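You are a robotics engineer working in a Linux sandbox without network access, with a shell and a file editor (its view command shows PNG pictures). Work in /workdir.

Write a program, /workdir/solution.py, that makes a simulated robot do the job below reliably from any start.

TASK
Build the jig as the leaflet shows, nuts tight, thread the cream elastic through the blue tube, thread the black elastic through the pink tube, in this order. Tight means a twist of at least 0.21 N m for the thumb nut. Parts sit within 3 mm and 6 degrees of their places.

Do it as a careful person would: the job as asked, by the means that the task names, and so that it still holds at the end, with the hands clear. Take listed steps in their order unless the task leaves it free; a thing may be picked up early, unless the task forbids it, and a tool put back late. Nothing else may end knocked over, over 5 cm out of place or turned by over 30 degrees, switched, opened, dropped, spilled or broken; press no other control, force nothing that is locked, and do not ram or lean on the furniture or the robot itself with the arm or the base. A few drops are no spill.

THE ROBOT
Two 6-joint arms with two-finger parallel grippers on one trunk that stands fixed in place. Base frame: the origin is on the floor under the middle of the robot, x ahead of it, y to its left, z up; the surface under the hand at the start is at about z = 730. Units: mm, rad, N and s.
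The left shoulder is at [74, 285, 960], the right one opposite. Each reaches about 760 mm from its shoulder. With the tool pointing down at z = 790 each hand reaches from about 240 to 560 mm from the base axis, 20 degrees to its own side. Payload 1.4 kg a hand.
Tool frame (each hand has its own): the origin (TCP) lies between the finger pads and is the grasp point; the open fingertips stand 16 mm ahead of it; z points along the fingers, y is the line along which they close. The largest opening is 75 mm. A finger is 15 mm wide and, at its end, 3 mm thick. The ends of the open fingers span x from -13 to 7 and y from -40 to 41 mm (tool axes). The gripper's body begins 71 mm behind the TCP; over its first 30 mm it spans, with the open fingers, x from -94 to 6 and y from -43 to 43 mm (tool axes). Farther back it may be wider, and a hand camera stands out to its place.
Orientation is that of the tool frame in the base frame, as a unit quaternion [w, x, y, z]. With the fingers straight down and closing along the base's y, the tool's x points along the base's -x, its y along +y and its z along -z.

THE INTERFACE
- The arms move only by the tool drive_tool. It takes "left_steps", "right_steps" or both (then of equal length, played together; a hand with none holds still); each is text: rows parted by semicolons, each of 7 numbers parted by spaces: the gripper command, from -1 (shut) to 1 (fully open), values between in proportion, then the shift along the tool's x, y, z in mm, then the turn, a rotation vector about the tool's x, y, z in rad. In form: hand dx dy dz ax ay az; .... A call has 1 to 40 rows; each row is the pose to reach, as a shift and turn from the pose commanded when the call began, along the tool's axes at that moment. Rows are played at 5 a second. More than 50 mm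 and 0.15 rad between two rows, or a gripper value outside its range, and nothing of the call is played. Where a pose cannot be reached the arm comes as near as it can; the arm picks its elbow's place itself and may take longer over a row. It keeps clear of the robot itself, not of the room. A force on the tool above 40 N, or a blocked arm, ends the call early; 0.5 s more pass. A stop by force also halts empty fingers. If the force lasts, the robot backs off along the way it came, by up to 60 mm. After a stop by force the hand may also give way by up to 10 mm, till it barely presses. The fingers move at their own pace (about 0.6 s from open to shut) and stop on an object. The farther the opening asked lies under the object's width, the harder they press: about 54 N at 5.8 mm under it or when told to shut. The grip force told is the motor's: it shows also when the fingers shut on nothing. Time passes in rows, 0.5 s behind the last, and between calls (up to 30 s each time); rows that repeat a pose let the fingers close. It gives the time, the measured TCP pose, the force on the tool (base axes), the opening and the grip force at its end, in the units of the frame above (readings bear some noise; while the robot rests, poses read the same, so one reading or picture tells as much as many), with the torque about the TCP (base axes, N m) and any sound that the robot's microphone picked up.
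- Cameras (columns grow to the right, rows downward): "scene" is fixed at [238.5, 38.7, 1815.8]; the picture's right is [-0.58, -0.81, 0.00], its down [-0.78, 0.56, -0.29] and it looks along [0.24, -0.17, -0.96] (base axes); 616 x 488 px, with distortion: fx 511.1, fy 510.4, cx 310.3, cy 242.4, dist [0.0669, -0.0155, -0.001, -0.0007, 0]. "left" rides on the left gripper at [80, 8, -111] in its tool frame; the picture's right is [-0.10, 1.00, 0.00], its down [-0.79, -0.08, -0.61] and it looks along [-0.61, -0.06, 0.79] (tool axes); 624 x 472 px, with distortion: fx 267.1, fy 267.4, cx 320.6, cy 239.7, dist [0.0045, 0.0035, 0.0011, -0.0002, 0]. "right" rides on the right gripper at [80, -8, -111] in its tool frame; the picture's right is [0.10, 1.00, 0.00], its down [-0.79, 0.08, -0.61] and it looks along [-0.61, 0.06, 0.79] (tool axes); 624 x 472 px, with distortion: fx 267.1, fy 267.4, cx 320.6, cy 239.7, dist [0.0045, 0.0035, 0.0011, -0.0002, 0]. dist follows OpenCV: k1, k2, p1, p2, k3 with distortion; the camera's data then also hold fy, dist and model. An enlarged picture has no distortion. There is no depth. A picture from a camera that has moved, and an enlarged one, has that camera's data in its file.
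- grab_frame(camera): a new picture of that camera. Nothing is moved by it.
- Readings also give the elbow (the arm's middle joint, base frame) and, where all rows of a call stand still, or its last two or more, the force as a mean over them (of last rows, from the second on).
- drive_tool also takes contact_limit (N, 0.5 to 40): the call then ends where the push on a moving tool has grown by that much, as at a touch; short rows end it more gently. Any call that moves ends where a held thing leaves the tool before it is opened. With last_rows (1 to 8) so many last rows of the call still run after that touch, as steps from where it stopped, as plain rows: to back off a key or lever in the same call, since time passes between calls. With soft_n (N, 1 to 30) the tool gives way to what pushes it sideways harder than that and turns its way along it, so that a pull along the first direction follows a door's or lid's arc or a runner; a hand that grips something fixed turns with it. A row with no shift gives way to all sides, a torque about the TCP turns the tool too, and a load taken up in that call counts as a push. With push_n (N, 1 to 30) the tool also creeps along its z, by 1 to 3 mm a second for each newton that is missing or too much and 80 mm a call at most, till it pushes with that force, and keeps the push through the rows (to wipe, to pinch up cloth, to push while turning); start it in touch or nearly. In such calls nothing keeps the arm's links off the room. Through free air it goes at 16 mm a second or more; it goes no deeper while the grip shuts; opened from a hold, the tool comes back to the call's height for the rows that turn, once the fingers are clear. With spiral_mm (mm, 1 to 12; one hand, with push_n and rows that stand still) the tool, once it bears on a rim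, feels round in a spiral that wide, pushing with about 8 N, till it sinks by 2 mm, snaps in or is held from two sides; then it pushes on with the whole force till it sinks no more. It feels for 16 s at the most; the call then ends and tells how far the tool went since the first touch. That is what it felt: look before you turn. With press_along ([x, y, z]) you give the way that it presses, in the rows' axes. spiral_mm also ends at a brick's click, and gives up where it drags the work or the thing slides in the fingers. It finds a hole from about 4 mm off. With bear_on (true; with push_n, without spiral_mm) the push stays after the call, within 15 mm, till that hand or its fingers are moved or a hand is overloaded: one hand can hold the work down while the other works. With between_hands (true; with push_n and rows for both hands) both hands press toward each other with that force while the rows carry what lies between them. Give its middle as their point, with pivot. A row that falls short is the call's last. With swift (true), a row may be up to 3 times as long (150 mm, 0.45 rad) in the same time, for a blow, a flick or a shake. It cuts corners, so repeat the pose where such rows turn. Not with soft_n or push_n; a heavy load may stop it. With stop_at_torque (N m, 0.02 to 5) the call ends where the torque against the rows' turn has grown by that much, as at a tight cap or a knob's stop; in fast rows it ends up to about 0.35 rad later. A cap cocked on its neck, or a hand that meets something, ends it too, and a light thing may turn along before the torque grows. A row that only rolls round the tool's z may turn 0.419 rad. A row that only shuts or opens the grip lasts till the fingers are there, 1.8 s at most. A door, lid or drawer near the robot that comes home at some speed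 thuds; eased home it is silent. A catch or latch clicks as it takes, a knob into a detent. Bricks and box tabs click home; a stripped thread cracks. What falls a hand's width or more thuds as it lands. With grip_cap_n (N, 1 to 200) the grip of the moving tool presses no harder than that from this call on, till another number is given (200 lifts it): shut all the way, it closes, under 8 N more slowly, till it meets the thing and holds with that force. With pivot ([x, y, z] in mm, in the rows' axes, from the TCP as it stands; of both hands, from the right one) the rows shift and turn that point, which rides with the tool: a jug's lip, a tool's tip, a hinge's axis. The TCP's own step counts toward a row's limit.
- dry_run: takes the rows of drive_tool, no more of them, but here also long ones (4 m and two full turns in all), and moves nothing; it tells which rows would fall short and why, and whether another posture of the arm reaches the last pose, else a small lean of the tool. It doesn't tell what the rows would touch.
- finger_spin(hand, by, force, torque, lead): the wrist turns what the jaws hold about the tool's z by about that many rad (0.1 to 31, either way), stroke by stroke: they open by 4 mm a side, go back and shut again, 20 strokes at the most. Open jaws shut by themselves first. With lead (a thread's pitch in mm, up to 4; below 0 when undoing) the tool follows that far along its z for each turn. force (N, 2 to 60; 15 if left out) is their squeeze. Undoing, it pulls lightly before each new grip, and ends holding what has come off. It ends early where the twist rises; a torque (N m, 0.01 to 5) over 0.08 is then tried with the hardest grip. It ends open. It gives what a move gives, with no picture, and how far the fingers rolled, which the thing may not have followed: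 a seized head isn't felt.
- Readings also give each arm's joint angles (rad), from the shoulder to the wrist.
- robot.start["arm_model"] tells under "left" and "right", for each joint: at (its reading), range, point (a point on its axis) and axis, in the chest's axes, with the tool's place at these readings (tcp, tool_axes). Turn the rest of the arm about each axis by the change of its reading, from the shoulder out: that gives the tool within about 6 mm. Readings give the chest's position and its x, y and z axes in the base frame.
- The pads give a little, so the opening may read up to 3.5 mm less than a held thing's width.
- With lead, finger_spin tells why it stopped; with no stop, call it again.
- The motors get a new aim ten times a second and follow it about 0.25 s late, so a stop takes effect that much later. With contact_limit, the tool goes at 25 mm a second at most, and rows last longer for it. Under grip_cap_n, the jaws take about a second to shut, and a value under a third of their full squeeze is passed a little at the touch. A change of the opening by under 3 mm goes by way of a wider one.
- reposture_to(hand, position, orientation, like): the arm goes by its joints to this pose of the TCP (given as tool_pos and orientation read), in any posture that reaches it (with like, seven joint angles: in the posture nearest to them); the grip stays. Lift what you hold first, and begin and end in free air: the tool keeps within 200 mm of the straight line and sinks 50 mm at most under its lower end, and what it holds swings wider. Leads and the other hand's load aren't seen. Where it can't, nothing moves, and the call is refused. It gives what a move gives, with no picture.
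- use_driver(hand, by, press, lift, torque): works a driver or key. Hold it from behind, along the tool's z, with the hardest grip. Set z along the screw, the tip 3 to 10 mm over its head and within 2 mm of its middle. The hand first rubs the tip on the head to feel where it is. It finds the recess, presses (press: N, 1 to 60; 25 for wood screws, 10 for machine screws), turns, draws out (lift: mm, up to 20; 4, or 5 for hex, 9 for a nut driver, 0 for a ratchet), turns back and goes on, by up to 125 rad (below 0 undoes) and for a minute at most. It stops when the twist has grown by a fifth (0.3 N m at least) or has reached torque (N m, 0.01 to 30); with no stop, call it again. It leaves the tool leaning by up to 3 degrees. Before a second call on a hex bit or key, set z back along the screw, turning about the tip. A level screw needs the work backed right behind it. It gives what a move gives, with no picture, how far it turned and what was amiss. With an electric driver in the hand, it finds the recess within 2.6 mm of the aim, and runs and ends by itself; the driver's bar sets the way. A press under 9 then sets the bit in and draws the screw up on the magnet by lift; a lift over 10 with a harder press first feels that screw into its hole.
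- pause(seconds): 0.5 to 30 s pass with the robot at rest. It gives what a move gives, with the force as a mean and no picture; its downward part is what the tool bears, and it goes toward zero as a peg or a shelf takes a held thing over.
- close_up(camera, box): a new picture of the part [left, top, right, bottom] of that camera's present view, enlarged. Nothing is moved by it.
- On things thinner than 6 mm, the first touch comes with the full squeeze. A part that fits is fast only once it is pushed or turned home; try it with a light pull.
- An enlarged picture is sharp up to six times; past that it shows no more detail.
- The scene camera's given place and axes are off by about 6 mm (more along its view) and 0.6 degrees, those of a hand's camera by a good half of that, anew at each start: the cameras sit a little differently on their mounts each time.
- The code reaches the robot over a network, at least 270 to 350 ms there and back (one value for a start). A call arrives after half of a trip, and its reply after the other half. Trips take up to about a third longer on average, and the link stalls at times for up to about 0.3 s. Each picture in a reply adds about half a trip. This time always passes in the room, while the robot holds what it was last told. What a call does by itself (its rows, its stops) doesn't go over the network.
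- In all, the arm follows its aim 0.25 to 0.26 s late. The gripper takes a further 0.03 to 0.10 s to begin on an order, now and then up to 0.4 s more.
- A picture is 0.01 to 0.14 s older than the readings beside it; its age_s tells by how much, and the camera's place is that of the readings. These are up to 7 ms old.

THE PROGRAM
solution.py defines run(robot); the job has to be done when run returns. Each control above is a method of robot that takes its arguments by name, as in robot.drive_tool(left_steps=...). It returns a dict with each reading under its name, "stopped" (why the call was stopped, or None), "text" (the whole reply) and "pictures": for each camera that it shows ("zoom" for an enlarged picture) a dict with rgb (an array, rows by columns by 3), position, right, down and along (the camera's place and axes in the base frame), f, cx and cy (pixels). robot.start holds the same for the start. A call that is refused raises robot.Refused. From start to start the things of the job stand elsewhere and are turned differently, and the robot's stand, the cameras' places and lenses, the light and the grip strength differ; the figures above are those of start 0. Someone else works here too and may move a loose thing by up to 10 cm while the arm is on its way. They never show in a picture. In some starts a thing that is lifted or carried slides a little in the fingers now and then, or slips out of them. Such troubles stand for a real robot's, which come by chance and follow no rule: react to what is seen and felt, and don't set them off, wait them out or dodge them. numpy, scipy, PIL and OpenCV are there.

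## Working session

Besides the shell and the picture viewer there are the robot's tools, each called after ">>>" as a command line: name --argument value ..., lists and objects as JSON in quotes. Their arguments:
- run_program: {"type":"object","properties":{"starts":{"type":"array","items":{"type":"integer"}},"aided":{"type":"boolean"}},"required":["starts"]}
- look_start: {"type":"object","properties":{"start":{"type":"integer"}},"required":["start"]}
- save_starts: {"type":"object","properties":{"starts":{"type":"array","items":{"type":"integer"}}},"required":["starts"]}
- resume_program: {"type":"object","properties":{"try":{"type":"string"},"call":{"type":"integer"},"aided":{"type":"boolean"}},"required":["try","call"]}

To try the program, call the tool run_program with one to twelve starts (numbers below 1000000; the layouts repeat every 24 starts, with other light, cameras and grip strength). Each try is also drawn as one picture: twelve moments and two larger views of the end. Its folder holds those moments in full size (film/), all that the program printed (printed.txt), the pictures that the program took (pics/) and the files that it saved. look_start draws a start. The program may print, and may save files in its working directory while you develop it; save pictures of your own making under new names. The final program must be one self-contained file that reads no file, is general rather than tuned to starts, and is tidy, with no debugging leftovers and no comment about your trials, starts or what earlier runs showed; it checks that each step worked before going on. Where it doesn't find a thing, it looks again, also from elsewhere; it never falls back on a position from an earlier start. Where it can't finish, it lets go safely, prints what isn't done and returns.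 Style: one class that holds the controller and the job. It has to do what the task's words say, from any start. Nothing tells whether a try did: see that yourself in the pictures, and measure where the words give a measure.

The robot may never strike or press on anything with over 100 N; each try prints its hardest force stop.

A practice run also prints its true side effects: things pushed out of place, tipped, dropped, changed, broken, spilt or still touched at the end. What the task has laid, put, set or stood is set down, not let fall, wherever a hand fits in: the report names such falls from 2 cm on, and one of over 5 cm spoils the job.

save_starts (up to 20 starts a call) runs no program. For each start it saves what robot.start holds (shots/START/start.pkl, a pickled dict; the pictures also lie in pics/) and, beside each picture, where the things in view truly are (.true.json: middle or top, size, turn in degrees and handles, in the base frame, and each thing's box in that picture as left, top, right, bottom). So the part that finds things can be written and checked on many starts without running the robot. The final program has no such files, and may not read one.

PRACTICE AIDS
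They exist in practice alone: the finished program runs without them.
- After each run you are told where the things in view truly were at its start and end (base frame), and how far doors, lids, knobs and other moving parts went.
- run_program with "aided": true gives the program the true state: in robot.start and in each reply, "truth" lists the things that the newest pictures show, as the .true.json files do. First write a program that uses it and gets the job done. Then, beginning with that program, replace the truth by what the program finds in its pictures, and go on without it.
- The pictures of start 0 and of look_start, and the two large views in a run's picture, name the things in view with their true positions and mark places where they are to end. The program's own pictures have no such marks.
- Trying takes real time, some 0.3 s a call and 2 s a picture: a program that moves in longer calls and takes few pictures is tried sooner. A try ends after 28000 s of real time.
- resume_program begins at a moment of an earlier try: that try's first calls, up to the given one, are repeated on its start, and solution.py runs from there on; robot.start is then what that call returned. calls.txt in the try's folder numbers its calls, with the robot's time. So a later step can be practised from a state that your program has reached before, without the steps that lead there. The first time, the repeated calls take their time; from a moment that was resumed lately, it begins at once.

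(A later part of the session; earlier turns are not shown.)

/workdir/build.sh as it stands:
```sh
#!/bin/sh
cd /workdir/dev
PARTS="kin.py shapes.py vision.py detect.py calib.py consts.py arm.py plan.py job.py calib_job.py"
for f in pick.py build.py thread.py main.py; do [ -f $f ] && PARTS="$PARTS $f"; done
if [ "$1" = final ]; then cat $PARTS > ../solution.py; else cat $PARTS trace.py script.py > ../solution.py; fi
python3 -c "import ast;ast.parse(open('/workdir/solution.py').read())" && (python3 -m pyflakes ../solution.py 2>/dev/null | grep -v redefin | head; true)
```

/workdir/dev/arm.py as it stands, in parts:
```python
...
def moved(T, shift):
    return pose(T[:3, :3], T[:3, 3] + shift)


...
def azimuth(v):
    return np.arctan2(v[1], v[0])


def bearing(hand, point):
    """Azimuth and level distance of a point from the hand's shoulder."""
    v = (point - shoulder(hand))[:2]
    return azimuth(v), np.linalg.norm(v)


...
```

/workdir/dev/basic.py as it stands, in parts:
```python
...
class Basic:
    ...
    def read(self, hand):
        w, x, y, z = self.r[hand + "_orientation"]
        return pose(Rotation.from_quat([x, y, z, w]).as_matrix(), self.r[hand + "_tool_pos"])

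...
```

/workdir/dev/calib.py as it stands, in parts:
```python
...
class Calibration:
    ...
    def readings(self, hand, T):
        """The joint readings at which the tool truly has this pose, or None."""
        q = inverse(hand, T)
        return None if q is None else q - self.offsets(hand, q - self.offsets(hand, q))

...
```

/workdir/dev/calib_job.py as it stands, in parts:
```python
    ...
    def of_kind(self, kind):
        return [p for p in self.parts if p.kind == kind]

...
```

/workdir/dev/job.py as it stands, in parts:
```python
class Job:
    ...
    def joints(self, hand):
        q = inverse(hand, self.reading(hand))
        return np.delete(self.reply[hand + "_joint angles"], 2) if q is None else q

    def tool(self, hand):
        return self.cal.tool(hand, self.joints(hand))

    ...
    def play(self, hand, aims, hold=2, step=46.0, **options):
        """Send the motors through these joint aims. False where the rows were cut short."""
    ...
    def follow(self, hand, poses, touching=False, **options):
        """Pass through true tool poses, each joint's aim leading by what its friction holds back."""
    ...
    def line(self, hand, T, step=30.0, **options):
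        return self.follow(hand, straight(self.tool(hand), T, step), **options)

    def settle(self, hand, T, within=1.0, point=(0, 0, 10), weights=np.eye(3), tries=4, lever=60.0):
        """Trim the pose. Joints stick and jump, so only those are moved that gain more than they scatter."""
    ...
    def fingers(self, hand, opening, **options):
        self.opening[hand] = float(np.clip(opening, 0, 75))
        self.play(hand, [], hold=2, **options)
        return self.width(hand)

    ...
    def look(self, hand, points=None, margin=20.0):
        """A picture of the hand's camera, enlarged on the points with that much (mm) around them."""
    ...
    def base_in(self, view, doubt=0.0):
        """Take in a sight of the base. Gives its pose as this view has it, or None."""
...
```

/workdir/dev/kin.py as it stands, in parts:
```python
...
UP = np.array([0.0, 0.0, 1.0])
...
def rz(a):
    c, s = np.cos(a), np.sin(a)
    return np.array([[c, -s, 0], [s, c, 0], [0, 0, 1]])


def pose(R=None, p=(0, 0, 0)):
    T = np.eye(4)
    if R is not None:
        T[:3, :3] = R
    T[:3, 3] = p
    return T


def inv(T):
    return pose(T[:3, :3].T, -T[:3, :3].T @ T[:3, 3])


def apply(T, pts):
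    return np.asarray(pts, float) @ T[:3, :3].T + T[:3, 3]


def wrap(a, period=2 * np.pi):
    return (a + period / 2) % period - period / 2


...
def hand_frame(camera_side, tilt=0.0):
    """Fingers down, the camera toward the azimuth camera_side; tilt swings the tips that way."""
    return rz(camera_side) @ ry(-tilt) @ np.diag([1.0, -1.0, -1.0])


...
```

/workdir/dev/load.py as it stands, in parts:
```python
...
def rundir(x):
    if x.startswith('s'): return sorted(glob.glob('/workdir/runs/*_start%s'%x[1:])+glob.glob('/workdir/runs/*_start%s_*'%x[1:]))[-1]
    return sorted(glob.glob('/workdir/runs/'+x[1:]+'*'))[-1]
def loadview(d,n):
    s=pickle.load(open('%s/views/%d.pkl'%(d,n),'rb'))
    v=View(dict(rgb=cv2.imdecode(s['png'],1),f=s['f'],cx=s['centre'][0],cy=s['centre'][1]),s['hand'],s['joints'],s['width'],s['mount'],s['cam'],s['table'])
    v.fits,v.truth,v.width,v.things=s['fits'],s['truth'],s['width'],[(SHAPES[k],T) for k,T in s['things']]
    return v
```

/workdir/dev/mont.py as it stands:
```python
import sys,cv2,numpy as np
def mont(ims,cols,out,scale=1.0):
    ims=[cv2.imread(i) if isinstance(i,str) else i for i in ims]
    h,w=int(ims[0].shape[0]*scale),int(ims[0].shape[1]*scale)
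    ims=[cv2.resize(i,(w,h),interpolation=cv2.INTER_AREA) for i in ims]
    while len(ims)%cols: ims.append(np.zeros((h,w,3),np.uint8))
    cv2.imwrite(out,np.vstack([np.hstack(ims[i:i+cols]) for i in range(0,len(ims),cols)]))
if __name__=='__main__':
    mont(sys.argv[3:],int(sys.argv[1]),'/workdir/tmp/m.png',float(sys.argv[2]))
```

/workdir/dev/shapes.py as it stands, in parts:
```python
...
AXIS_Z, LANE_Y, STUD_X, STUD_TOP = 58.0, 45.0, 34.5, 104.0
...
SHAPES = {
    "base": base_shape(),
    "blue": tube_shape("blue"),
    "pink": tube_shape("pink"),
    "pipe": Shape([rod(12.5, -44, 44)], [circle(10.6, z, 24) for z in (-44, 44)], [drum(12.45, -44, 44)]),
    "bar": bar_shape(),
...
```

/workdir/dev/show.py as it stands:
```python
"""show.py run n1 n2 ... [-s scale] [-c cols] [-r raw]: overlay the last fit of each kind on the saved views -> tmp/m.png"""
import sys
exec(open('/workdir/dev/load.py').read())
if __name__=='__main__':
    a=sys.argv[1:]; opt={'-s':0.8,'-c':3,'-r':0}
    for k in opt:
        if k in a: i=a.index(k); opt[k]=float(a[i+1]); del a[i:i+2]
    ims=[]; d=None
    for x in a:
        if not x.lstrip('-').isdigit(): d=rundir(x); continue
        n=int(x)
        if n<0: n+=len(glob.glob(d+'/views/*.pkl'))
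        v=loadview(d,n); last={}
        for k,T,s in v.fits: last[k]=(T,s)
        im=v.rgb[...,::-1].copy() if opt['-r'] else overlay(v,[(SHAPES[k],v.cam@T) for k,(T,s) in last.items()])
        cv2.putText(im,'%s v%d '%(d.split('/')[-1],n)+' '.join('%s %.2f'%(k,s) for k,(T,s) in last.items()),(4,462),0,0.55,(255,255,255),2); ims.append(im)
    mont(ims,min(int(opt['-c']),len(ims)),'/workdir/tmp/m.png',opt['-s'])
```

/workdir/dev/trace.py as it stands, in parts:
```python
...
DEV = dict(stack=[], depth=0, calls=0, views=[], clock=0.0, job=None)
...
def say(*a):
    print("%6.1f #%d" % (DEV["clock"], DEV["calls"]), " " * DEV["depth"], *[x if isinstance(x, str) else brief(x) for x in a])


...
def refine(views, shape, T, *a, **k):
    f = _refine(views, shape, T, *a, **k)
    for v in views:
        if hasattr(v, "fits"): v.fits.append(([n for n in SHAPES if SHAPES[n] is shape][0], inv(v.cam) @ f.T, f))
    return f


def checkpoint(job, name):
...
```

```bash
cd /workdir && grep -E "set_on_stud|landed|nodded|swept|result| nut |rolled|more|CHECKP|TEXT|TROUBLE|!!|Trace|Error" runs/023_start9/log.txt | cut -c1-260
```

```text
 524.2 #9   set_on_stud right [34.5 0.0 90.5|z 0.00 0.00 1.00] 8
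 533.3 #14     landed 1.87 -1.61 3.67
 536.0 #16     landed -0.64 1.43 3.88
 540.6 #18    nodded -7.29 [-3.  -0.8 -1.1]
 540.6 #19    result [ 1.2  0.2 -5.7] [ 4.4 -0.2 -5.7]
 540.6 #19   set_on_stud -> [434.3 -139.3 729.7|z 0.00 0.00 1.00]
 546.9 #22  CHECKPOINT start_nut 265
 552.1 #24   nut [34.4  0.1 97.3] 0.76 [(827.0, 32.0)]
 567.7 #28     TEXT drive_tool stopped in row 26 (right hand): the torque grew by the amount asked; the commanded pose is now the measured one
 567.7 #28   rolled 2.84 3.52 -0.04 [-0.3 -0.2 -0.8] [-1.2 -0.2  0.1] 28.70
 569.4 #30   more 0.004 0.06 [3.1 0.9 1.8] [([433.0, -138.0, 782.0], 95.0), ([430.0, -104.0, 806.0], -86.0), ([437.0, -173.0, 806.0], 95.0), ([430.0, -104.0, 827.0], -131.0)]
 571.8 #32   more 0.000 0.08 [1.3 1.2 0.3] [([433.0, -138.0, 782.0], 95.0), ([430.0, -104.0, 806.0], -86.0), ([437.0, -173.0, 806.0], 95.0), ([430.0, -104.0, 827.0], -131.0)]
 574.1 #34   more -0.000 0.02 [ 1.7  1.2 -0.5] [([433.0, -138.0, 782.0], 95.0), ([430.0, -104.0, 806.0], -86.0), ([437.0, -173.0, 806.0], 95.0), ([430.0, -104.0, 827.0], -131.0)]
 576.5 #36   more -0.000 0.10 [ 1.4  2.  -0.1] [([433.0, -138.0, 782.0], 95.0), ([430.0, -104.0, 806.0], -86.0), ([437.0, -173.0, 806.0], 95.0), ([430.0, -104.0, 827.0], -131.0)]
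 578.8 #38   more 0.002 0.06 [ 1.8  1.  -0.2] [([433.0, -138.0, 782.0], 95.0), ([430.0, -104.0, 806.0], -86.0), ([437.0, -173.0, 806.0], 95.0), ([430.0, -104.0, 827.0], -131.0)]
 581.1 #40   more 0.000 0.07 [1.8 1.3 0.2] [([433.0, -138.0, 782.0], 95.0), ([430.0, -104.0, 806.0], -86.0), ([437.0, -173.0, 806.0], 95.0), ([430.0, -104.0, 827.0], -131.0)]
 583.4 #42   more -0.000 0.07 [ 1.8  1.9 -0.3] [([433.0, -138.0, 782.0], 95.0), ([430.0, -104.0, 806.0], -86.0), ([437.0, -173.0, 806.0], 95.0), ([430.0, -104.0, 827.0], -131.0)]
 585.7 #44   more -0.000 0.05 [ 0.7  0.8 -1.3] [([433.0, -138.0, 782.0], 95.0), ([430.0, -104.0, 806.0], -86.0), ([437.0, -173.0, 806.0], 95.0), ([430.0, -104.0, 827.0], -132.0)]
 587.8 #45  CHECKPOINT stroke 288
 594.2 #47   nut [34.5 -0.  96.7] 0.71 [(827.0, -132.0)]
 608.4 #50   rolled 3.50 3.52 0.04 [0.8 0.8 0. ] [-0.7  1.1 -1.1] 28.30
 609.8 #51  CHECKPOINT stroke 294
 617.2 #53   nut [34.5 -0.  95.9] 0.71 [(826.0, 32.0)]
 629.1 #56   rolled 3.50 3.52 0.04 [ 0.1  0.7 -0.8] [-0.5  0.2 -1.4] 28.60
 630.7 #57  CHECKPOINT stroke 300
 638.3 #59   nut [34.5 -0.  95.2] 0.72 [(825.0, -170.0)]
 653.0 #62     TEXT drive_tool stopped in row 30 (right hand): the torque grew by the amount asked; the commanded pose is now the measured one
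 653.0 #62   rolled 3.39 3.52 -0.04 [-1.1  0.4  0.3] [-1.5 -0.1 -2.3] 28.90
 654.6 #63  CHECKPOINT stroke 306
 661.6 #65   nut [34.4  0.1 94.9] 0.71 [(825.0, -3.0)]
 674.7 #68   rolled 3.48 3.52 0.00 [ 0.6  0.1 -0.3] [-0.2  0.4 -0.8] 28.50
 676.3 #69  CHECKPOINT stroke 312
 683.7 #71   nut [34.4  0.1 94.1] 0.73 [(824.0, 156.0)]
 697.1 #74   rolled 3.49 3.52 0.05 [ 0.   0.1 -0.5] [-0.1  0.2 -1.8] 28.80
 699.1 #75  CHECKPOINT stroke 318
 706.6 #77   nut [34.6 -0.1 95.1] 0.52 [(823.0, -44.0)]
 719.9 #79   rolled 3.51 3.52 0.03 [2.5 1.5 0.6] [ 0.1 -0.5 -3.1] 28.40
 721.4 #80  CHECKPOINT stroke 323
 728.7 #82   nut [34.5 -0.  94.2] 0.45 [(823.0, 116.0)]
 740.0 #84   rolled 3.51 3.52 0.08 [1.8 1.  0.2] [ 0.1 -0.6 -2.1] 28.50
 741.4 #85  CHECKPOINT stroke 328
 748.9 #87   nut [34.5 -0.1 93.9] 0.43 [(822.0, -85.0)]
 765.4 #90   rolled 3.50 3.52 0.01 [-0.6  0.2 -0.2] [-0.2  0.  -1.9] 28.70
 767.0 #91  CHECKPOINT stroke 334
 774.6 #93   nut [34.5 -0.  94.1] 0.40 [(821.0, 74.0)]
 790.5 #96   rolled 3.51 3.52 0.08 [1.1 0.  0.5] [-0.1  0.2 -0.7] 29.00
 792.0 #97  CHECKPOINT stroke 340
 799.6 #99   nut [34.6 -0.  94.6] 0.47 [(821.0, -126.0)]
 811.2 #101   rolled 3.50 3.52 0.02 [1.5 0.2 0. ] [-0.4  0.6 -1.9] 27.80
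 812.7 #102  CHECKPOINT stroke 345
 820.3 #104   nut [34.5  0.  94.8] 0.55 [(820.0, 33.0)]
 831.6 #107     TEXT drive_tool stopped in row 22 (right hand): the torque grew by the amount asked; the commanded pose is now the measured one
 831.6 #107   rolled 2.24 3.52 -0.12 [0.  1.5 0.8] [-2.1 -0.3  0. ] 28.50
 833.3 #109   more -0.008 0.07 [2.2 2.4 0.5] [([433.0, -138.0, 782.0], 95.0), ([430.0, -104.0, 805.0], -86.0), ([437.0, -173.0, 806.0], 95.0), ([430.0, -104.0, 819.0], -95.0)]
 835.6 #111   more -0.000 0.06 [ 1.9  1.9 -0.6] [([433.0, -138.0, 782.0], 95.0), ([430.0, -104.0, 805.0], -86.0), ([437.0, -173.0, 806.0], 95.0), ([430.0, -104.0, 819.0], -95.0)]
 837.9 #113   more -0.000 0.02 [ 2.8  2.6 -0.1] [([433.0, -138.0, 782.0], 95.0), ([430.0, -104.0, 805.0], -86.0), ([437.0, -173.0, 806.0], 95.0), ([430.0, -104.0, 819.0], -95.0)]
 840.1 #115   more -0.000 0.05 [3.1 2.8 0.6] [([433.0, -138.0, 782.0], 95.0), ([430.0, -104.0, 805.0], -86.0), ([437.0, -173.0, 806.0], 95.0), ([430.0, -104.0, 819.0], -95.0)]
 842.5 #117   more 0.000 0.06 [ 1.6  2.3 -0.8] [([433.0, -138.0, 782.0], 95.0), ([430.0, -104.0, 805.0], -86.0), ([437.0, -173.0, 806.0], 95.0), ([430.0, -104.0, 819.0], -95.0)]
 844.8 #119   more -0.000 0.06 [ 1.9  3.1 -0.9] [([433.0, -138.0, 782.0], 95.0), ([430.0, -104.0, 805.0], -86.0), ([437.0, -173.0, 806.0], 95.0), ([430.0, -104.0, 819.0], -95.0)]
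 847.1 #121   more -0.000 0.05 [ 1.4  1.9 -1.8] [([433.0, -138.0, 782.0], 95.0), ([430.0, -104.0, 805.0], -86.0), ([437.0, -173.0, 806.0], 95.0), ([430.0, -104.0, 819.0], -95.0)]
 849.4 #123   more -0.000 0.03 [ 2.4  2.1 -0.5] [([433.0, -138.0, 782.0], 95.0), ([430.0, -104.0, 805.0], -86.0), ([437.0, -173.0, 806.0], 95.0), ([430.0, -104.0, 819.0], -95.0)]
 851.5 #124  CHECKPOINT stroke 367
 857.1 #126   nut [34.5  0.  95.1] 0.47 [(819.0, -95.0)]
 862.4 #129     TEXT drive_tool stopped in row 3 (right hand): the torque grew by the amount asked; the commanded pose is now the measured one
 862.4 #129   rolled 0.11 3.52 -0.14 [-0.2  1.2  2.2] [-0.  -1.8 -1.3] 28.20
 864.1 #131   more -0.011 0.04 [-2.1 -1.5 -0.2] [([433.0, -138.0, 782.0], 95.0), ([430.0, -104.0, 805.0], -86.0), ([437.0, -173.0, 806.0], 95.0), ([430.0, -104.0, 819.0], -100.0)]
 866.3 #133   more -0.000 0.05 [-1.8 -0.5  0.2] [([433.0, -138.0, 782.0], 95.0), ([430.0, -104.0, 805.0], -86.0), ([437.0, -173.0, 806.0], 95.0), ([430.0, -104.0, 819.0], -100.0)]
 868.7 #135   more -0.000 0.03 [-0.7 -1.   0.3] [([433.0, -138.0, 782.0], 95.0), ([430.0, -104.0, 805.0], -86.0), ([437.0, -173.0, 806.0], 95.0), ([430.0, -104.0, 819.0], -100.0)]
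 871.0 #137   more 0.000 0.06 [-1.2 -0.6  0.5] [([433.0, -138.0, 782.0], 95.0), ([430.0, -104.0, 805.0], -86.0), ([437.0, -173.0, 806.0], 95.0), ([430.0, -104.0, 819.0], -100.0)]
 873.3 #139   more -0.003 -0.01 [-0.6 -2.5  1.2] [([433.0, -138.0, 782.0], 95.0), ([430.0, -104.0, 805.0], -86.0), ([437.0, -173.0, 806.0], 95.0), ([430.0, -104.0, 819.0], -100.0)]
 875.6 #141   more 0.003 0.07 [-0.9 -0.3 -0.2] [([433.0, -138.0, 782.0], 95.0), ([430.0, -104.0, 805.0], -86.0), ([437.0, -173.0, 806.0], 95.0), ([430.0, -104.0, 819.0], -100.0)]
 878.0 #143   more -0.000 0.01 [-1.4  0.  -0.4] [([433.0, -138.0, 782.0], 95.0), ([430.0, -104.0, 805.0], -86.0), ([437.0, -173.0, 806.0], 95.0), ([430.0, -104.0, 819.0], -100.0)]
 880.2 #145   more -0.000 0.04 [-1.1 -0.4  0. ] [([433.0, -138.0, 782.0], 95.0), ([430.0, -104.0, 805.0], -86.0), ([437.0, -173.0, 806.0], 95.0), ([430.0, -104.0, 819.0], -100.0)]
 882.4 #146  CHECKPOINT stroke 389
 884.6 #148   nut [34.6 -0.  95. ] 0.56 [(819.0, -100.0)]
 890.8 #151     TEXT drive_tool stopped in row 4 (right hand): the torque grew by the amount asked; the commanded pose is now the measured one
 890.8 #151   rolled 0.13 3.52 -0.15 [-0.9  0.4  2.2] [-0.5 -1.5 -1.1] 28.50
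 892.5 #153   more -0.006 -0.02 [-1.7 -0.8  1.3] [([433.0, -138.0, 782.0], 95.0), ([430.0, -104.0, 805.0], -86.0), ([437.0, -173.0, 806.0], 95.0), ([430.0, -104.0, 819.0], -107.0)]
 894.8 #155   more 0.000 -0.01 [-1.  -1.5  0.1] [([433.0, -138.0, 782.0], 95.0), ([430.0, -104.0, 805.0], -86.0), ([437.0, -173.0, 806.0], 95.0), ([430.0, -104.0, 819.0], -107.0)]
 897.2 #157   more -0.000 -0.03 [-1.2 -2.2 -0.2] [([433.0, -138.0, 782.0], 95.0), ([430.0, -104.0, 805.0], -86.0), ([437.0, -173.0, 806.0], 95.0), ([430.0, -104.0, 819.0], -107.0)]
 899.5 #159   more 0.000 -0.04 [-0.2 -1.2  0.3] [([433.0, -138.0, 782.0], 95.0), ([430.0, -104.0, 805.0], -86.0), ([437.0, -173.0, 806.0], 95.0), ([430.0, -104.0, 819.0], -107.0)]
 901.8 #161   more -0.000 0.03 [-1.6 -0.6  0.6] [([433.0, -138.0, 782.0], 95.0), ([430.0, -104.0, 805.0], -86.0), ([437.0, -173.0, 806.0], 95.0), ([430.0, -104.0, 819.0], -107.0)]
 904.1 #163   more -0.000 -0.04 [-1.1 -0.8  0.9] [([433.0, -138.0, 782.0], 95.0), ([430.0, -104.0, 805.0], -86.0), ([437.0, -173.0, 806.0], 95.0), ([430.0, -104.0, 819.0], -107.0)]
 906.5 #165   more -0.000 -0.01 [-1.2 -0.2  0.3] [([433.0, -138.0, 782.0], 95.0), ([430.0, -104.0, 805.0], -86.0), ([437.0, -173.0, 806.0], 95.0), ([430.0, -104.0, 819.0], -106.0)]
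 908.8 #167   more 0.002 -0.03 [-1.3  0.8  0.9] [([433.0, -138.0, 782.0], 95.0), ([430.0, -104.0, 805.0], -86.0), ([437.0, -173.0, 806.0], 95.0), ([430.0, -104.0, 819.0], -106.0)]
 910.8 #168  CHECKPOINT stroke 411
 913.0 #170   nut [34.7 -0.1 95.3] 0.47 [(819.0, -106.0)]
 918.3 #173     TEXT drive_tool stopped in row 3 (right hand): the torque grew by the amount asked; the commanded pose is now the measured one
 918.3 #173   rolled 0.11 3.52 -0.24 [-0.2  1.4  2.5] [-0.6  0.2 -0. ] 28.90
 920.0 #175   more -0.012 -0.02 [-1.2 -1.9  0.4] [([433.0, -138.0, 782.0], 95.0), ([430.0, -104.0, 805.0], -86.0), ([437.0, -172.0, 806.0], 95.0), ([430.0, -104.0, 819.0], -112.0)]
 922.4 #177   more 0.001 0.00 [-2.1 -0.7  0.1] [([433.0, -138.0, 782.0], 95.0), ([430.0, -104.0, 805.0], -86.0), ([437.0, -172.0, 806.0], 95.0), ([430.0, -104.0, 819.0], -112.0)]
 924.6 #179   more -0.000 -0.04 [-0.5  0.7  1.7] [([433.0, -138.0, 782.0], 95.0), ([430.0, -104.0, 805.0], -86.0), ([437.0, -172.0, 806.0], 95.0), ([430.0, -104.0, 819.0], -112.0)]
 926.9 #181   more 0.002 -0.05 [-0.3  0.   1.2] [([433.0, -138.0, 782.0], 95.0), ([430.0, -104.0, 805.0], -86.0), ([437.0, -172.0, 806.0], 95.0), ([430.0, -104.0, 819.0], -112.0)]
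 929.2 #183   more -0.000 -0.04 [-0.2  0.2  1.4] [([433.0, -138.0, 782.0], 95.0), ([430.0, -104.0, 805.0], -86.0), ([437.0, -172.0, 806.0], 95.0), ([430.0, -104.0, 819.0], -112.0)]
 931.5 #185   more -0.000 -0.04 [-0.1  0.4  1.3] [([433.0, -138.0, 782.0], 95.0), ([430.0, -104.0, 805.0], -86.0), ([437.0, -172.0, 806.0], 95.0), ([430.0, -104.0, 819.0], -112.0)]
 933.9 #187   more -0.000 -0.09 [-0.3 -0.3  0. ] [([433.0, -138.0, 782.0], 95.0), ([430.0, -104.0, 805.0], -86.0), ([437.0, -172.0, 806.0], 95.0), ([430.0, -104.0, 819.0], -112.0)]
 936.1 #189   more 0.000 -0.04 [0.1 0.1 0.1] [([433.0, -138.0, 782.0], 95.0), ([430.0, -104.0, 805.0], -86.0), ([437.0, -172.0, 806.0], 95.0), ([430.0, -104.0, 819.0], -112.0)]
 938.2 #190  CHECKPOINT stroke 433
 940.4 #192   nut [34.5  0.  96.3] 0.19 [(819.0, -112.0)]
 948.2 #196     TEXT drive_tool stopped in row 3 (right hand): the torque grew by the amount asked; the commanded pose is now the measured one
 948.2 #196   rolled 0.11 3.52 -0.17 [1.1 1.1 0.3] [-0.5 -0.2 -2.1] 29.00
 949.9 #198   more -0.000 0.09 [-0.6 -1.2 -0.3] [([433.0, -138.0, 782.0], 95.0), ([430.0, -104.0, 805.0], -86.0), ([437.0, -172.0, 806.0], 95.0), ([430.0, -104.0, 819.0], -118.0)]
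 952.2 #200   more 0.003 0.03 [-2.2 -0.7 -0.3] [([433.0, -138.0, 782.0], 95.0), ([430.0, -104.0, 805.0], -86.0), ([437.0, -172.0, 806.0], 95.0), ([430.0, -104.0, 819.0], -118.0)]
 954.4 #202   more 0.002 0.07 [-0.9 -0.7  0. ] [([433.0, -138.0, 782.0], 95.0), ([430.0, -104.0, 805.0], -86.0), ([437.0, -172.0, 806.0], 95.0), ([430.0, -104.0, 819.0], -118.0)]
 956.7 #204   more 0.003 0.05 [-2.5 -0.7 -0.4] [([433.0, -138.0, 782.0], 95.0), ([430.0, -104.0, 805.0], -86.0), ([437.0, -172.0, 806.0], 95.0), ([430.0, -104.0, 819.0], -118.0)]
 959.0 #206   more -0.000 0.09 [-2.4 -0.2 -1.2] [([433.0, -138.0, 782.0], 95.0), ([430.0, -104.0, 805.0], -86.0), ([437.0, -172.0, 806.0], 95.0), ([430.0, -104.0, 819.0], -118.0)]
 961.4 #208   more -0.000 0.11 [-1.3  0.1 -0.2] [([433.0, -138.0, 782.0], 95.0), ([430.0, -104.0, 805.0], -86.0), ([437.0, -172.0, 806.0], 95.0), ([430.0, -104.0, 819.0], -118.0)]
 963.7 #210   more 0.000 0.07 [-1.7  0.2  0.4] [([433.0, -138.0, 782.0], 95.0), ([430.0, -104.0, 805.0], -86.0), ([437.0, -172.0, 806.0], 95.0), ([430.0, -104.0, 819.0], -118.0)]
 966.1 #212   more -0.000 0.07 [-1.9  0.5  1.2] [([433.0, -138.0, 782.0], 95.0), ([430.0, -104.0, 805.0], -86.0), ([437.0, -172.0, 806.0], 95.0), ([430.0, -104.0, 819.0], -118.0)]
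 968.2 #213  CHECKPOINT stroke 456
```

```bash
cd /workdir && cat > dev/script.py <<'EOF'

RESUME = "023_start9/state_345.pkl"


def script(job, resumed):
    self, hand = job, "right"
    part = [p for p in job.of_kind("nut") if p.seat is not None][0]
    centre = apply(self.cal.base(), [STUD_X, 0, 90.0])
    G = pose(hand_frame(bearing(hand, centre)[0] + np.pi), centre + 14 * UP)
    now = wrap(azimuth(G[:3, 0]) - azimuth(self.tool(hand)[:3, 0]))
    self.follow(hand, [G @ pose(rz(a)) for a in np.linspace(now, -1.7, 28)[1:]], hold=3)
    G = G @ pose(rz(-1.7))
    base = self.base_in(self.look(hand, apply(self.cal.base(), SHAPES["base"].corners), 0), 0.05)
    G[:3, 3] = apply(base, [STUD_X, 0, 104.0])
    self.settle(hand, G, 1.8, tries=2)
    self.fingers(hand, 0)
    T = self.tool(hand)
    self.follow(hand, [T @ pose(rz(a)) for a in np.linspace(0, 1.4, 13)[1:]], touching=True, hold=3)
    last = 1.4
    for a in [1.6, 1.8, 1.9, 2.0, 2.1, 2.15, 2.2, 2.25, 2.3] + list(np.arange(2.34, 3.3, 0.04)):
        q = self.cal.readings(hand, T @ pose(rz(a)))
        self.play(hand, [q + self.lag[hand]], hold=3)
        r = self.reply
        self.look(hand, apply(self.cal.base(), SHAPES["base"].corners), 0)
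        got = wrap(azimuth(T[:3, 0]) - azimuth(self.tool(hand)[:3, 0]) - 1.5) + 1.5
        say("step %.2f got %.3f M" % (a, got), repr(r["right_moment"]), np.array(r["right_contact_force"]), (self.aim[hand] - self.joints(hand)) * 1e3, repr([t["yaw"] for t in DEV.get("truth") or [] if "nut" in t["name"] and t["centre"][2] > 800 or "base" in t["name"]]))
        if r["right_moment"][2] > 0.75:
            break
    self.fingers(hand, 54)
    job.line("right", moved(job.tool("right"), 50 * UP))
EOF
./build.sh
```

```text
(no output)
```

>>> resume_program --try "023_start9" --call 345 --aided true

```text
start 9: the program ran to its end; ended at 886 s after 74 calls; force stops 0; side effects: none; picture: runs/024_start9/film.png
truly, at the start (base frame, mm): jig base middle [541.0, -177.0, 782.0], turned 92.0 degrees; bunched blue tube middle [586.0, -386.0, 754.0], turned 31.0 degrees; guide pipe middle [621.0, -288.0, 774.0], turned 103.0 degrees; clamp bar middle [389.0, -423.0, 736.0], turned -167.0 degrees; bunched pink tube middle [365.0, -208.0, 754.0], turned -152.0 degrees; guide pipe middle [436.0, -277.0, 774.0], turned -64.0 degrees; clamp bar middle [619.0, -501.0, 736.0], turned 108.0 degrees; thumb nut middle [534.0, -304.0, 738.0], turned -19.0 degrees; thumb nut middle [390.0, -144.0, 738.0], turned 98.0 degrees; cream elastic middle [432.0, 257.0, 732.0]; blue tube top [586.0, -386.0, 754.0], turned 31.0 degrees; black elastic middle [533.0, 224.0, 732.0]; pink tube top [365.0, -208.0, 754.0], turned -152.0 degrees; bodkin middle [434.0, 119.0, 743.0], turned -80.0 degrees; bodkin middle [565.0, 88.0, 732.0], turned -68.0 degrees
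truly, at the end (base frame, mm): jig base middle [433.0, -138.0, 782.0], turned 95.0 degrees; bunched blue tube middle [478.0, -133.0, 788.0], turned -175.0 degrees; guide pipe middle [388.0, -141.0, 788.0], turned 5.0 degrees; clamp bar middle [430.0, -104.0, 806.0], turned -86.0 degrees; bunched pink tube middle [388.0, -140.0, 787.0], turned 5.0 degrees; guide pipe middle [478.0, -133.0, 788.0], turned 5.0 degrees; clamp bar middle [437.0, -173.0, 806.0], turned 95.0 degrees; thumb nut middle [534.0, -304.0, 738.0], turned -19.0 degrees; thumb nut middle [430.0, -104.0, 820.0], turned 161.0 degrees; cream elastic middle [432.0, 257.0, 732.0]; blue tube top [478.0, -133.0, 788.0], turned -175.0 degrees; black elastic middle [533.0, 224.0, 732.0]; pink tube top [388.0, -140.0, 787.0], turned 5.0 degrees; bodkin middle [434.0, 119.0, 743.0], turned -80.0 degrees; bodkin middle [565.0, 88.0, 732.0], turned -68.0 degrees; leaflet middle [787.0, -108.0, 863.0], turned -100.0 degrees
```

```bash
cd /workdir && grep -E "step |TEXT|TROUBLE|!!|Trace|Error" runs/024_start9/log.txt | cut -c12-170
```

```text
step 1.60 got 1.264 M [0.18, 0.34, 0.07] [-1.1 -2.1  0.1] [-39.2  42.7 -66.9  54.1  -5.1 312.8] [95.0, -102.0]
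 step 1.80 got 1.466 M [0.22, 0.29, 0.08] [-1.  -1.8 -0.1] [-40.7  26.8 -38.8  38.6  -6.8 309. ] [95.0, -114.0]
 step 1.90 got 1.564 M [0.29, 0.27, 0.09] [-2.  -2.  -0.4] [-40.2  22.6 -29.7  36.1  -7.1 311.4] [95.0, -120.0]
 step 2.00 got 1.667 M [0.37, 0.22, 0.09] [-1.8 -2.7  0.1] [-39.9  11.2  -9.6  23.4  -8.3 309.2] [95.0, -126.0]
 step 2.10 got 1.766 M [0.29, 0.13, 0.08] [-1.8 -1.   0. ] [-39.    8.3  -4.   23.5  -6.7 311.2] [95.0, -131.0]
 step 2.15 got 1.819 M [0.31, 0.04, 0.05] [-1.7 -1.8  0.2] [-39.3   2.6   6.2  16.8  -8.1 307.5] [95.0, -135.0]
 step 2.20 got 1.866 M [0.42, 0.01, 0.06] [-2.1 -2.5  0.4] [-39.1  -2.2  14.5  11.5  -7.5 311. ] [95.0, -137.0]
 step 2.25 got 1.919 M [0.46, -0.01, 0.06] [-1.8 -2.5  1.2] [-38.4  -5.   19.5   9.5  -7.4 308.8] [95.0, -140.0]
 step 2.30 got 1.963 M [0.46, 0.01, 0.06] [-1.9 -2.2  0.8] [-38.4 -10.5  29.    3.2  -8.6 314.4] [95.0, -143.0]
 step 2.34 got 2.005 M [0.43, -0.02, 0.06] [-1.3 -2.3  1.1] [-37.2 -15.   36.6  -1.7  -7.8 313.4] [95.0, -145.0]
 step 2.38 got 2.048 M [0.44, -0.08, 0.05] [ 0.6 -0.2  3.1] [-36.1 -19.4  44.5  -6.9  -6.9 312.3] [95.0, -148.0]
 step 2.42 got 2.088 M [0.5, -0.07, 0.06] [ 1.1 -1.9  3.9] [-36.  -22.   49.1  -9.5  -8.6 312.3] [95.0, -150.0]
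 step 2.46 got 2.126 M [0.47, -0.09, 0.09] [ 1.  -0.8  3.4] [-34.8 -28.1  59.3 -17.1  -6.9 315.5] [95.0, -152.0]
 step 2.50 got 2.166 M [0.51, -0.12, 0.03] [ 2.8 -0.9  3.6] [-34.1 -31.8  65.7 -21.6  -5.9 316.2] [95.0, -154.0]
 step 2.54 got 2.204 M [0.47, -0.08, 0.12] [ 0.7 -1.6  3.8] [-33.8 -36.7  74.  -27.4  -6.7 318.4] [95.0, -157.0]
 step 2.58 got 2.250 M [0.17, 0.07, 0.06] [3.4 0.4 3.6] [-32.4 -32.2  66.6 -19.8  -6.3 313.9] [95.0, -159.0]
 step 2.62 got 2.278 M [0.45, -0.18, 0.06] [ 2.1 -0.8  3.9] [-33.6 -38.6  77.1 -27.4  -8.8 324.6] [95.0, -161.0]
 step 2.66 got 2.328 M [0.25, 0.09, 0.06] [2.9 0.6 4.4] [-32.2 -34.4  70.4 -21.2 -10.3 315.9] [95.0, -164.0]
 step 2.70 got 2.362 M [0.48, -0.22, 0.06] [ 1.3 -0.9  5.2] [-31.2 -38.8  77.4 -25.5  -9.2 322.8] [95.0, -166.0]
 step 2.74 got 2.404 M [0.5, -0.21, 0.08] [ 1.6 -0.2  3.9] [-30.  -44.5  86.7 -33.4  -8.7 322. ] [95.0, -168.0]
 step 2.78 got 2.448 M [0.14, 0.01, 0.02] [2.8 0.3 4. ] [-29.  -37.8  76.1 -23.1  -9.7 318.6] [95.0, -171.0]
 step 2.82 got 2.478 M [0.49, -0.26, 0.07] [ 0.7 -0.7  3.7] [-29.4 -44.1  86.8 -31.2 -11.9 328.1] [95.0, -173.0]
 step 2.86 got 2.519 M [0.51, -0.25, 0.06] [ 0.7 -0.4  5.2] [-28.2 -47.   90.9 -34.1 -10.6 329. ] [95.0, -175.0]
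 step 2.90 got 2.561 M [0.17, 0.03, 0.04] [ 2.1 -0.5  3.7] [-27.8 -45.4  88.6 -31.6 -11.4 326.6] [95.0, -178.0]
 step 2.94 got 2.608 M [0.22, 0.0, 0.07] [ 2.6 -0.7  4.5] [-25.9 -45.3  88.2 -31.2 -11.1 321.7] [95.0, 180.0]
 step 2.98 got 2.645 M [0.14, -0.09, 0.07] [-0.2  0.   3.3] [-26.1 -43.7  85.6 -27.9 -14.8 325.1] [95.0, 178.0]
 step 3.02 got 2.679 M [0.4, -0.33, 0.03] [ 1.4 -0.6  3.8] [-24.5 -47.1  91.5 -31.9 -13.4 331.8] [95.0, 176.0]
 step 3.06 got 2.717 M [0.43, -0.34, 0.04] [ 2.  -1.7  4.6] [-23.8 -49.   94.5 -34.3 -14.8 335.1] [95.0, 174.0]
 step 3.10 got 2.766 M [0.2, -0.2, 0.07] [0.7 0.1 4. ] [-21.5 -45.3  88.  -28.7 -14.1 327.9] [95.0, 171.0]
 step 3.14 got 2.797 M [0.44, -0.51, 0.06] [-0.5 -0.8  4.2] [-20.3 -51.8  98.2 -36.7 -13.  338.1] [95.0, 169.0]
 step 3.18 got 2.842 M [0.09, -0.06, 0.06] [2.1 0.3 5. ] [-19.3 -49.2  94.1 -33.6 -14.  334.9] [95.0, 166.0]
 step 3.22 got 2.878 M [0.32, -0.35, 0.04] [-0.4 -1.8  2.5] [-17.6 -50.2  94.8 -33.2 -13.7 340.5] [95.0, 164.0]
 step 3.26 got 2.933 M [-0.01, 0.07, 0.05] [ 1.9 -0.3  4.7] [-15.8 -47.4  90.1 -31.2 -13.4 327.3] [95.0, 161.0]
```

```bash
cd /workdir
cat > dev/script.py <<'EOF'

RESUME = "023_start9/state_265.pkl"


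def script(job, resumed):
    self, hand = job, "right"
    total = 0
    for k in range(14):
        centre = apply(self.cal.base(), [STUD_X, 0, 96.8 - 0.7 * min(k, 10)])
        G = pose(hand_frame(bearing(hand, centre)[0] + np.pi), centre + 14 * UP)
        now = wrap(azimuth(G[:3, 0]) - azimuth(self.tool(hand)[:3, 0]))
        self.follow(hand, [G @ pose(rz(a)) for a in np.linspace(now, -1.76, 28)[1:]], hold=3)
        G = G @ pose(rz(-1.76))
        base = self.base_in(self.look(hand, apply(self.cal.base(), SHAPES["base"].corners), 0), 0.05)
        G[:2, 3] = apply(base, [STUD_X, 0, 104.0])[:2]
        self.settle(hand, G, 1.8, tries=2)
        self.fingers(hand, 0)
        T = self.tool(hand)
        if k < 10:
            self.follow(hand, [T @ pose(rz(a)) for a in np.linspace(0, 3.5, 28)[1:]], touching=True, hold=3)
            total += 3.5
            say("fast", repr(self.reply["right_moment"]))
        else:
            a = 0
            while a < 3.4:
                a += 0.25 if self.reply["right_moment"][2] < 0.13 and total + a < 38 else 0.06
                q = self.cal.readings(hand, T @ pose(rz(a)))
                self.play(hand, [q + self.lag[hand]], hold=3)
                r = self.reply
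                got = wrap(azimuth(T[:3, 0]) - azimuth(self.tool(hand)[:3, 0]) - 1.5) + 1.5
                if r["right_moment"][2] > 0.13:
                    self.look(hand, apply(self.cal.base(), SHAPES["base"].corners), 0)
                say("step %.2f got %.3f M" % (total + a, total + got), r["right_moment"][2], "lead %.0f" % ((self.aim[hand] - self.joints(hand))[5] * 1e3), repr([t["yaw"] for t in DEV.get("truth") or [] if "nut" in t["name"] and t["centre"][2] > 800 or "base" in t["name"]]))
                if r["right_moment"][2] > 0.7:
                    break
            total += got
            if a < 3.4:
                break
        self.fingers(hand, 54)
        if k == 9: checkpoint(self, "ten")
    self.fingers(hand, 54)
    job.line("right", moved(job.tool("right"), 50 * UP))
EOF
./build.sh
```

```text
(no output)
```

>>> resume_program --try "023_start9" --call 265 --aided true

```text
start 9: the program ran to its end; ended at 899 s after 154 calls; force stops 0; side effects: none; picture: runs/025_start9/film.png
truly, at the start (base frame, mm): jig base middle [541.0, -177.0, 782.0], turned 92.0 degrees; bunched blue tube middle [586.0, -386.0, 754.0], turned 31.0 degrees; guide pipe middle [621.0, -288.0, 774.0], turned 103.0 degrees; clamp bar middle [389.0, -423.0, 736.0], turned -167.0 degrees; bunched pink tube middle [365.0, -208.0, 754.0], turned -152.0 degrees; guide pipe middle [436.0, -277.0, 774.0], turned -64.0 degrees; clamp bar middle [619.0, -501.0, 736.0], turned 108.0 degrees; thumb nut middle [534.0, -304.0, 738.0], turned -19.0 degrees; thumb nut middle [390.0, -144.0, 738.0], turned 98.0 degrees; cream elastic middle [432.0, 257.0, 732.0]; blue tube top [586.0, -386.0, 754.0], turned 31.0 degrees; black elastic middle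 [533.0, 224.0, 732.0]; pink tube top [365.0, -208.0, 754.0], turned -152.0 degrees; bodkin middle [434.0, 119.0, 743.0], turned -80.0 degrees; bodkin middle [565.0, 88.0, 732.0], turned -68.0 degrees
truly, at the end (base frame, mm): jig base middle [433.0, -138.0, 782.0], turned 95.0 degrees; bunched blue tube middle [478.0, -133.0, 788.0], turned -175.0 degrees; guide pipe middle [388.0, -140.0, 787.0], turned 5.0 degrees; clamp bar middle [430.0, -103.0, 805.0], turned -85.0 degrees; bunched pink tube middle [388.0, -140.0, 787.0], turned 5.0 degrees; guide pipe middle [478.0, -133.0, 787.0], turned 5.0 degrees; clamp bar middle [436.0, -172.0, 806.0], turned 95.0 degrees; thumb nut middle [534.0, -304.0, 738.0], turned -19.0 degrees; thumb nut middle [430.0, -104.0, 819.0], turned -142.0 degrees; cream elastic middle [432.0, 257.0, 732.0]; blue tube top [478.0, -133.0, 788.0], turned -175.0 degrees; black elastic middle [533.0, 224.0, 732.0]; pink tube top [388.0, -140.0, 787.0], turned 5.0 degrees; bodkin middle [434.0, 119.0, 743.0], turned -80.0 degrees; bodkin middle [565.0, 88.0, 732.0], turned -68.0 degrees; leaflet middle [787.0, -108.0, 863.0], turned -100.0 degrees
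```

```bash
cd /workdir && grep -E "fast|CHECKP|TEXT|TROUBLE|!!|Trace|Error" runs/025_start9/log.txt | cut -c12-170; grep "step " runs/025_start9/log.txt | cut -c18-90 | tail -50
```

```text
fast [-0.03, -0.26, 0.09]
 fast [-0.02, 0.0, 0.04]
 fast [0.13, -0.29, 0.06]
 fast [0.05, -0.14, 0.05]
 fast [0.06, -0.21, 0.04]
 fast [-0.1, -0.22, 0.08]
 fast [0.26, -0.58, 0.05]
 fast [0.32, -0.46, 0.04]
 fast [0.24, -0.47, 0.07]
 fast [0.27, -0.59, 0.06]
 CHECKPOINT ten 317
38.59 got 38.555 M 0.06 lead 26 [95.0, -2.0]
38.65 got 38.618 M 0.05 lead 22 [95.0, -5.0]
38.71 got 38.677 M 0.04 lead 23 [95.0, -9.0]
38.77 got 38.740 M 0.07 lead 18 [95.0, -12.0]
38.83 got 38.792 M 0.07 lead 27 [95.0, -15.0]
38.89 got 38.859 M 0.07 lead 20 [95.0, -19.0]
38.95 got 38.925 M 0.06 lead 15 [95.0, -23.0]
39.01 got 38.983 M 0.07 lead 16 [95.0, -26.0]
39.07 got 39.044 M 0.07 lead 14 [95.0, -30.0]
39.13 got 39.099 M 0.05 lead 20 [95.0, -33.0]
39.19 got 39.164 M 0.06 lead 15 [95.0, -37.0]
39.25 got 39.211 M 0.05 lead 27 [95.0, -39.0]
39.31 got 39.280 M 0.05 lead 17 [95.0, -43.0]
39.37 got 39.334 M 0.04 lead 23 [95.0, -46.0]
39.43 got 39.396 M 0.03 lead 23 [95.0, -50.0]
39.49 got 39.458 M 0.08 lead 19 [95.0, -54.0]
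39.55 got 39.513 M 0.04 lead 24 [95.0, -57.0]
 39.61 got 39.574 M 0.08 lead 24 [95.0, -60.0]
 39.67 got 39.635 M 0.07 lead 23 [95.0, -64.0]
 39.73 got 39.692 M 0.06 lead 24 [95.0, -67.0]
 39.79 got 39.753 M 0.05 lead 23 [95.0, -71.0]
 39.85 got 39.814 M 0.10 lead 22 [95.0, -74.0]
 39.91 got 39.871 M 0.08 lead 25 [95.0, -77.0]
 39.97 got 39.929 M 0.07 lead 27 [95.0, -81.0]
 40.03 got 39.996 M 0.08 lead 20 [95.0, -84.0]
 40.09 got 40.049 M 0.11 lead 26 [95.0, -88.0]
 40.15 got 40.105 M 0.10 lead 29 [95.0, -91.0]
 40.21 got 40.170 M 0.07 lead 24 [95.0, -94.0]
 40.27 got 40.229 M 0.12 lead 24 [95.0, -98.0]
 40.33 got 40.289 M 0.12 lead 24 [95.0, -101.0]
 40.39 got 40.346 M 0.18 lead 27 [95.0, -105.0]
 40.45 got 40.399 M 0.17 lead 33 [95.0, -108.0]
 40.51 got 40.451 M 0.18 lead 39 [95.0, -111.0]
 40.57 got 40.512 M 0.21 lead 40 [95.0, -114.0]
 40.63 got 40.568 M 0.31 lead 43 [95.0, -117.0]
 40.69 got 40.624 M 0.33 lead 49 [95.0, -120.0]
 40.75 got 40.676 M 0.37 lead 56 [95.0, -123.0]
 40.81 got 40.734 M 0.42 lead 58 [95.0, -126.0]
 40.87 got 40.790 M 0.48 lead 62 [95.0, -129.0]
 40.93 got 40.846 M 0.53 lead 65 [95.0, -132.0]
 40.99 got 40.905 M 0.51 lead 67 [95.0, -134.0]
 41.05 got 40.959 M 0.55 lead 73 [95.0, -135.0]
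 41.11 got 41.032 M 0.47 lead 62 [95.0, -136.0]
 41.17 got 41.101 M 0.35 lead 54 [95.0, -136.0]
 41.23 got 41.181 M 0.25 lead 36 [95.0, -137.0]
 41.29 got 41.227 M 0.39 lead 48 [95.0, -137.0]
 41.35 got 41.270 M 0.49 lead 63 [95.0, -137.0]
 41.41 got 41.310 M 0.60 lead 82 [95.0, -138.0]
 41.47 got 41.365 M 0.69 lead 87 [95.0, -140.0]
 41.53 got 41.428 M 0.71 lead 84 [95.0, -142.0]
```

```bash
cd /workdir
cat > tmp/t1.py <<'EOF'
exec(open('/workdir/dev/load.py').read())
d=rundir('r023')
for n in list(range(6,40)):
    try: v=loadview(d,n)
    except Exception: break
    ks=[k for k,_,_ in v.fits]
    if 'base' not in ks or 'nut' not in ks: continue
    base=v.cam@[T for k,T,s in v.fits if k=='base'][-1]
    others=[(s,T) for s,T in v.things if s is not SHAPES['nut'] and s is not SHAPES['base']]+[(SHAPES['base'],base)]
    tr=[t['centre'][2]-730 for t in v.truth if 'nut' in t['name'] and t['centre'][2]>800]
    out=[]
    for z in (88,90.5,93,95.5,98):
        f=refine([v],SHAPES['nut'],base@pose(None,[STUD_X,0,z]),[.3,.3,1.2,.005,.005,1e-3],2,others)
        out.append('%.1f/%.2f'%((inv(base)@f.T)[2,3],f.score))
    print(n,tr,out)
EOF
python3 tmp/t1.py; python3 dev/show.py r023 8 22 25 -s 0.9 -r 1
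```

```text
14 [97.0] ['87.9/0.02', '90.6/0.02', '93.7/0.17', '96.0/0.59', '96.9/0.69']
15 [96.0] ['88.1/0.04', '90.6/0.02', '94.4/0.29', '95.6/0.52', '96.8/0.63']
16 [95.0] ['87.9/0.04', '90.7/0.09', '94.5/0.61', '95.1/0.70', '97.4/0.45']
17 [95.0] ['88.1/0.05', '90.6/0.09', '94.3/0.70', '94.8/0.72', '98.5/0.36']
18 [94.0] ['88.1/0.13', '93.0/0.60', '93.7/0.72', '94.2/0.76', '98.5/0.47']
19 [93.0] ['88.2/0.07', '90.4/0.13', '94.3/0.46', '95.3/0.52', '96.2/0.39']
20 [93.0] ['88.1/0.09', '91.9/0.62', '92.6/0.73', '93.2/0.62', '98.5/0.43']
21 [92.0] ['89.8/0.31', '91.5/0.73', '92.0/0.75', '95.3/0.25', '98.6/0.52']
22 [91.0] ['90.4/0.66', '91.0/0.67', '91.4/0.69', '95.9/0.30', '98.4/0.52']
23 [91.0] ['90.0/0.71', '90.4/0.69', '90.9/0.69', '96.3/0.39', '98.4/0.42']
24 [90.0] ['89.3/0.71', '89.8/0.71', '90.3/0.67', '96.3/0.44', '98.2/0.46']
33 [89.0] ['89.3/0.69', '89.7/0.71', '90.2/0.69', '96.1/0.38', '97.7/0.33']
```

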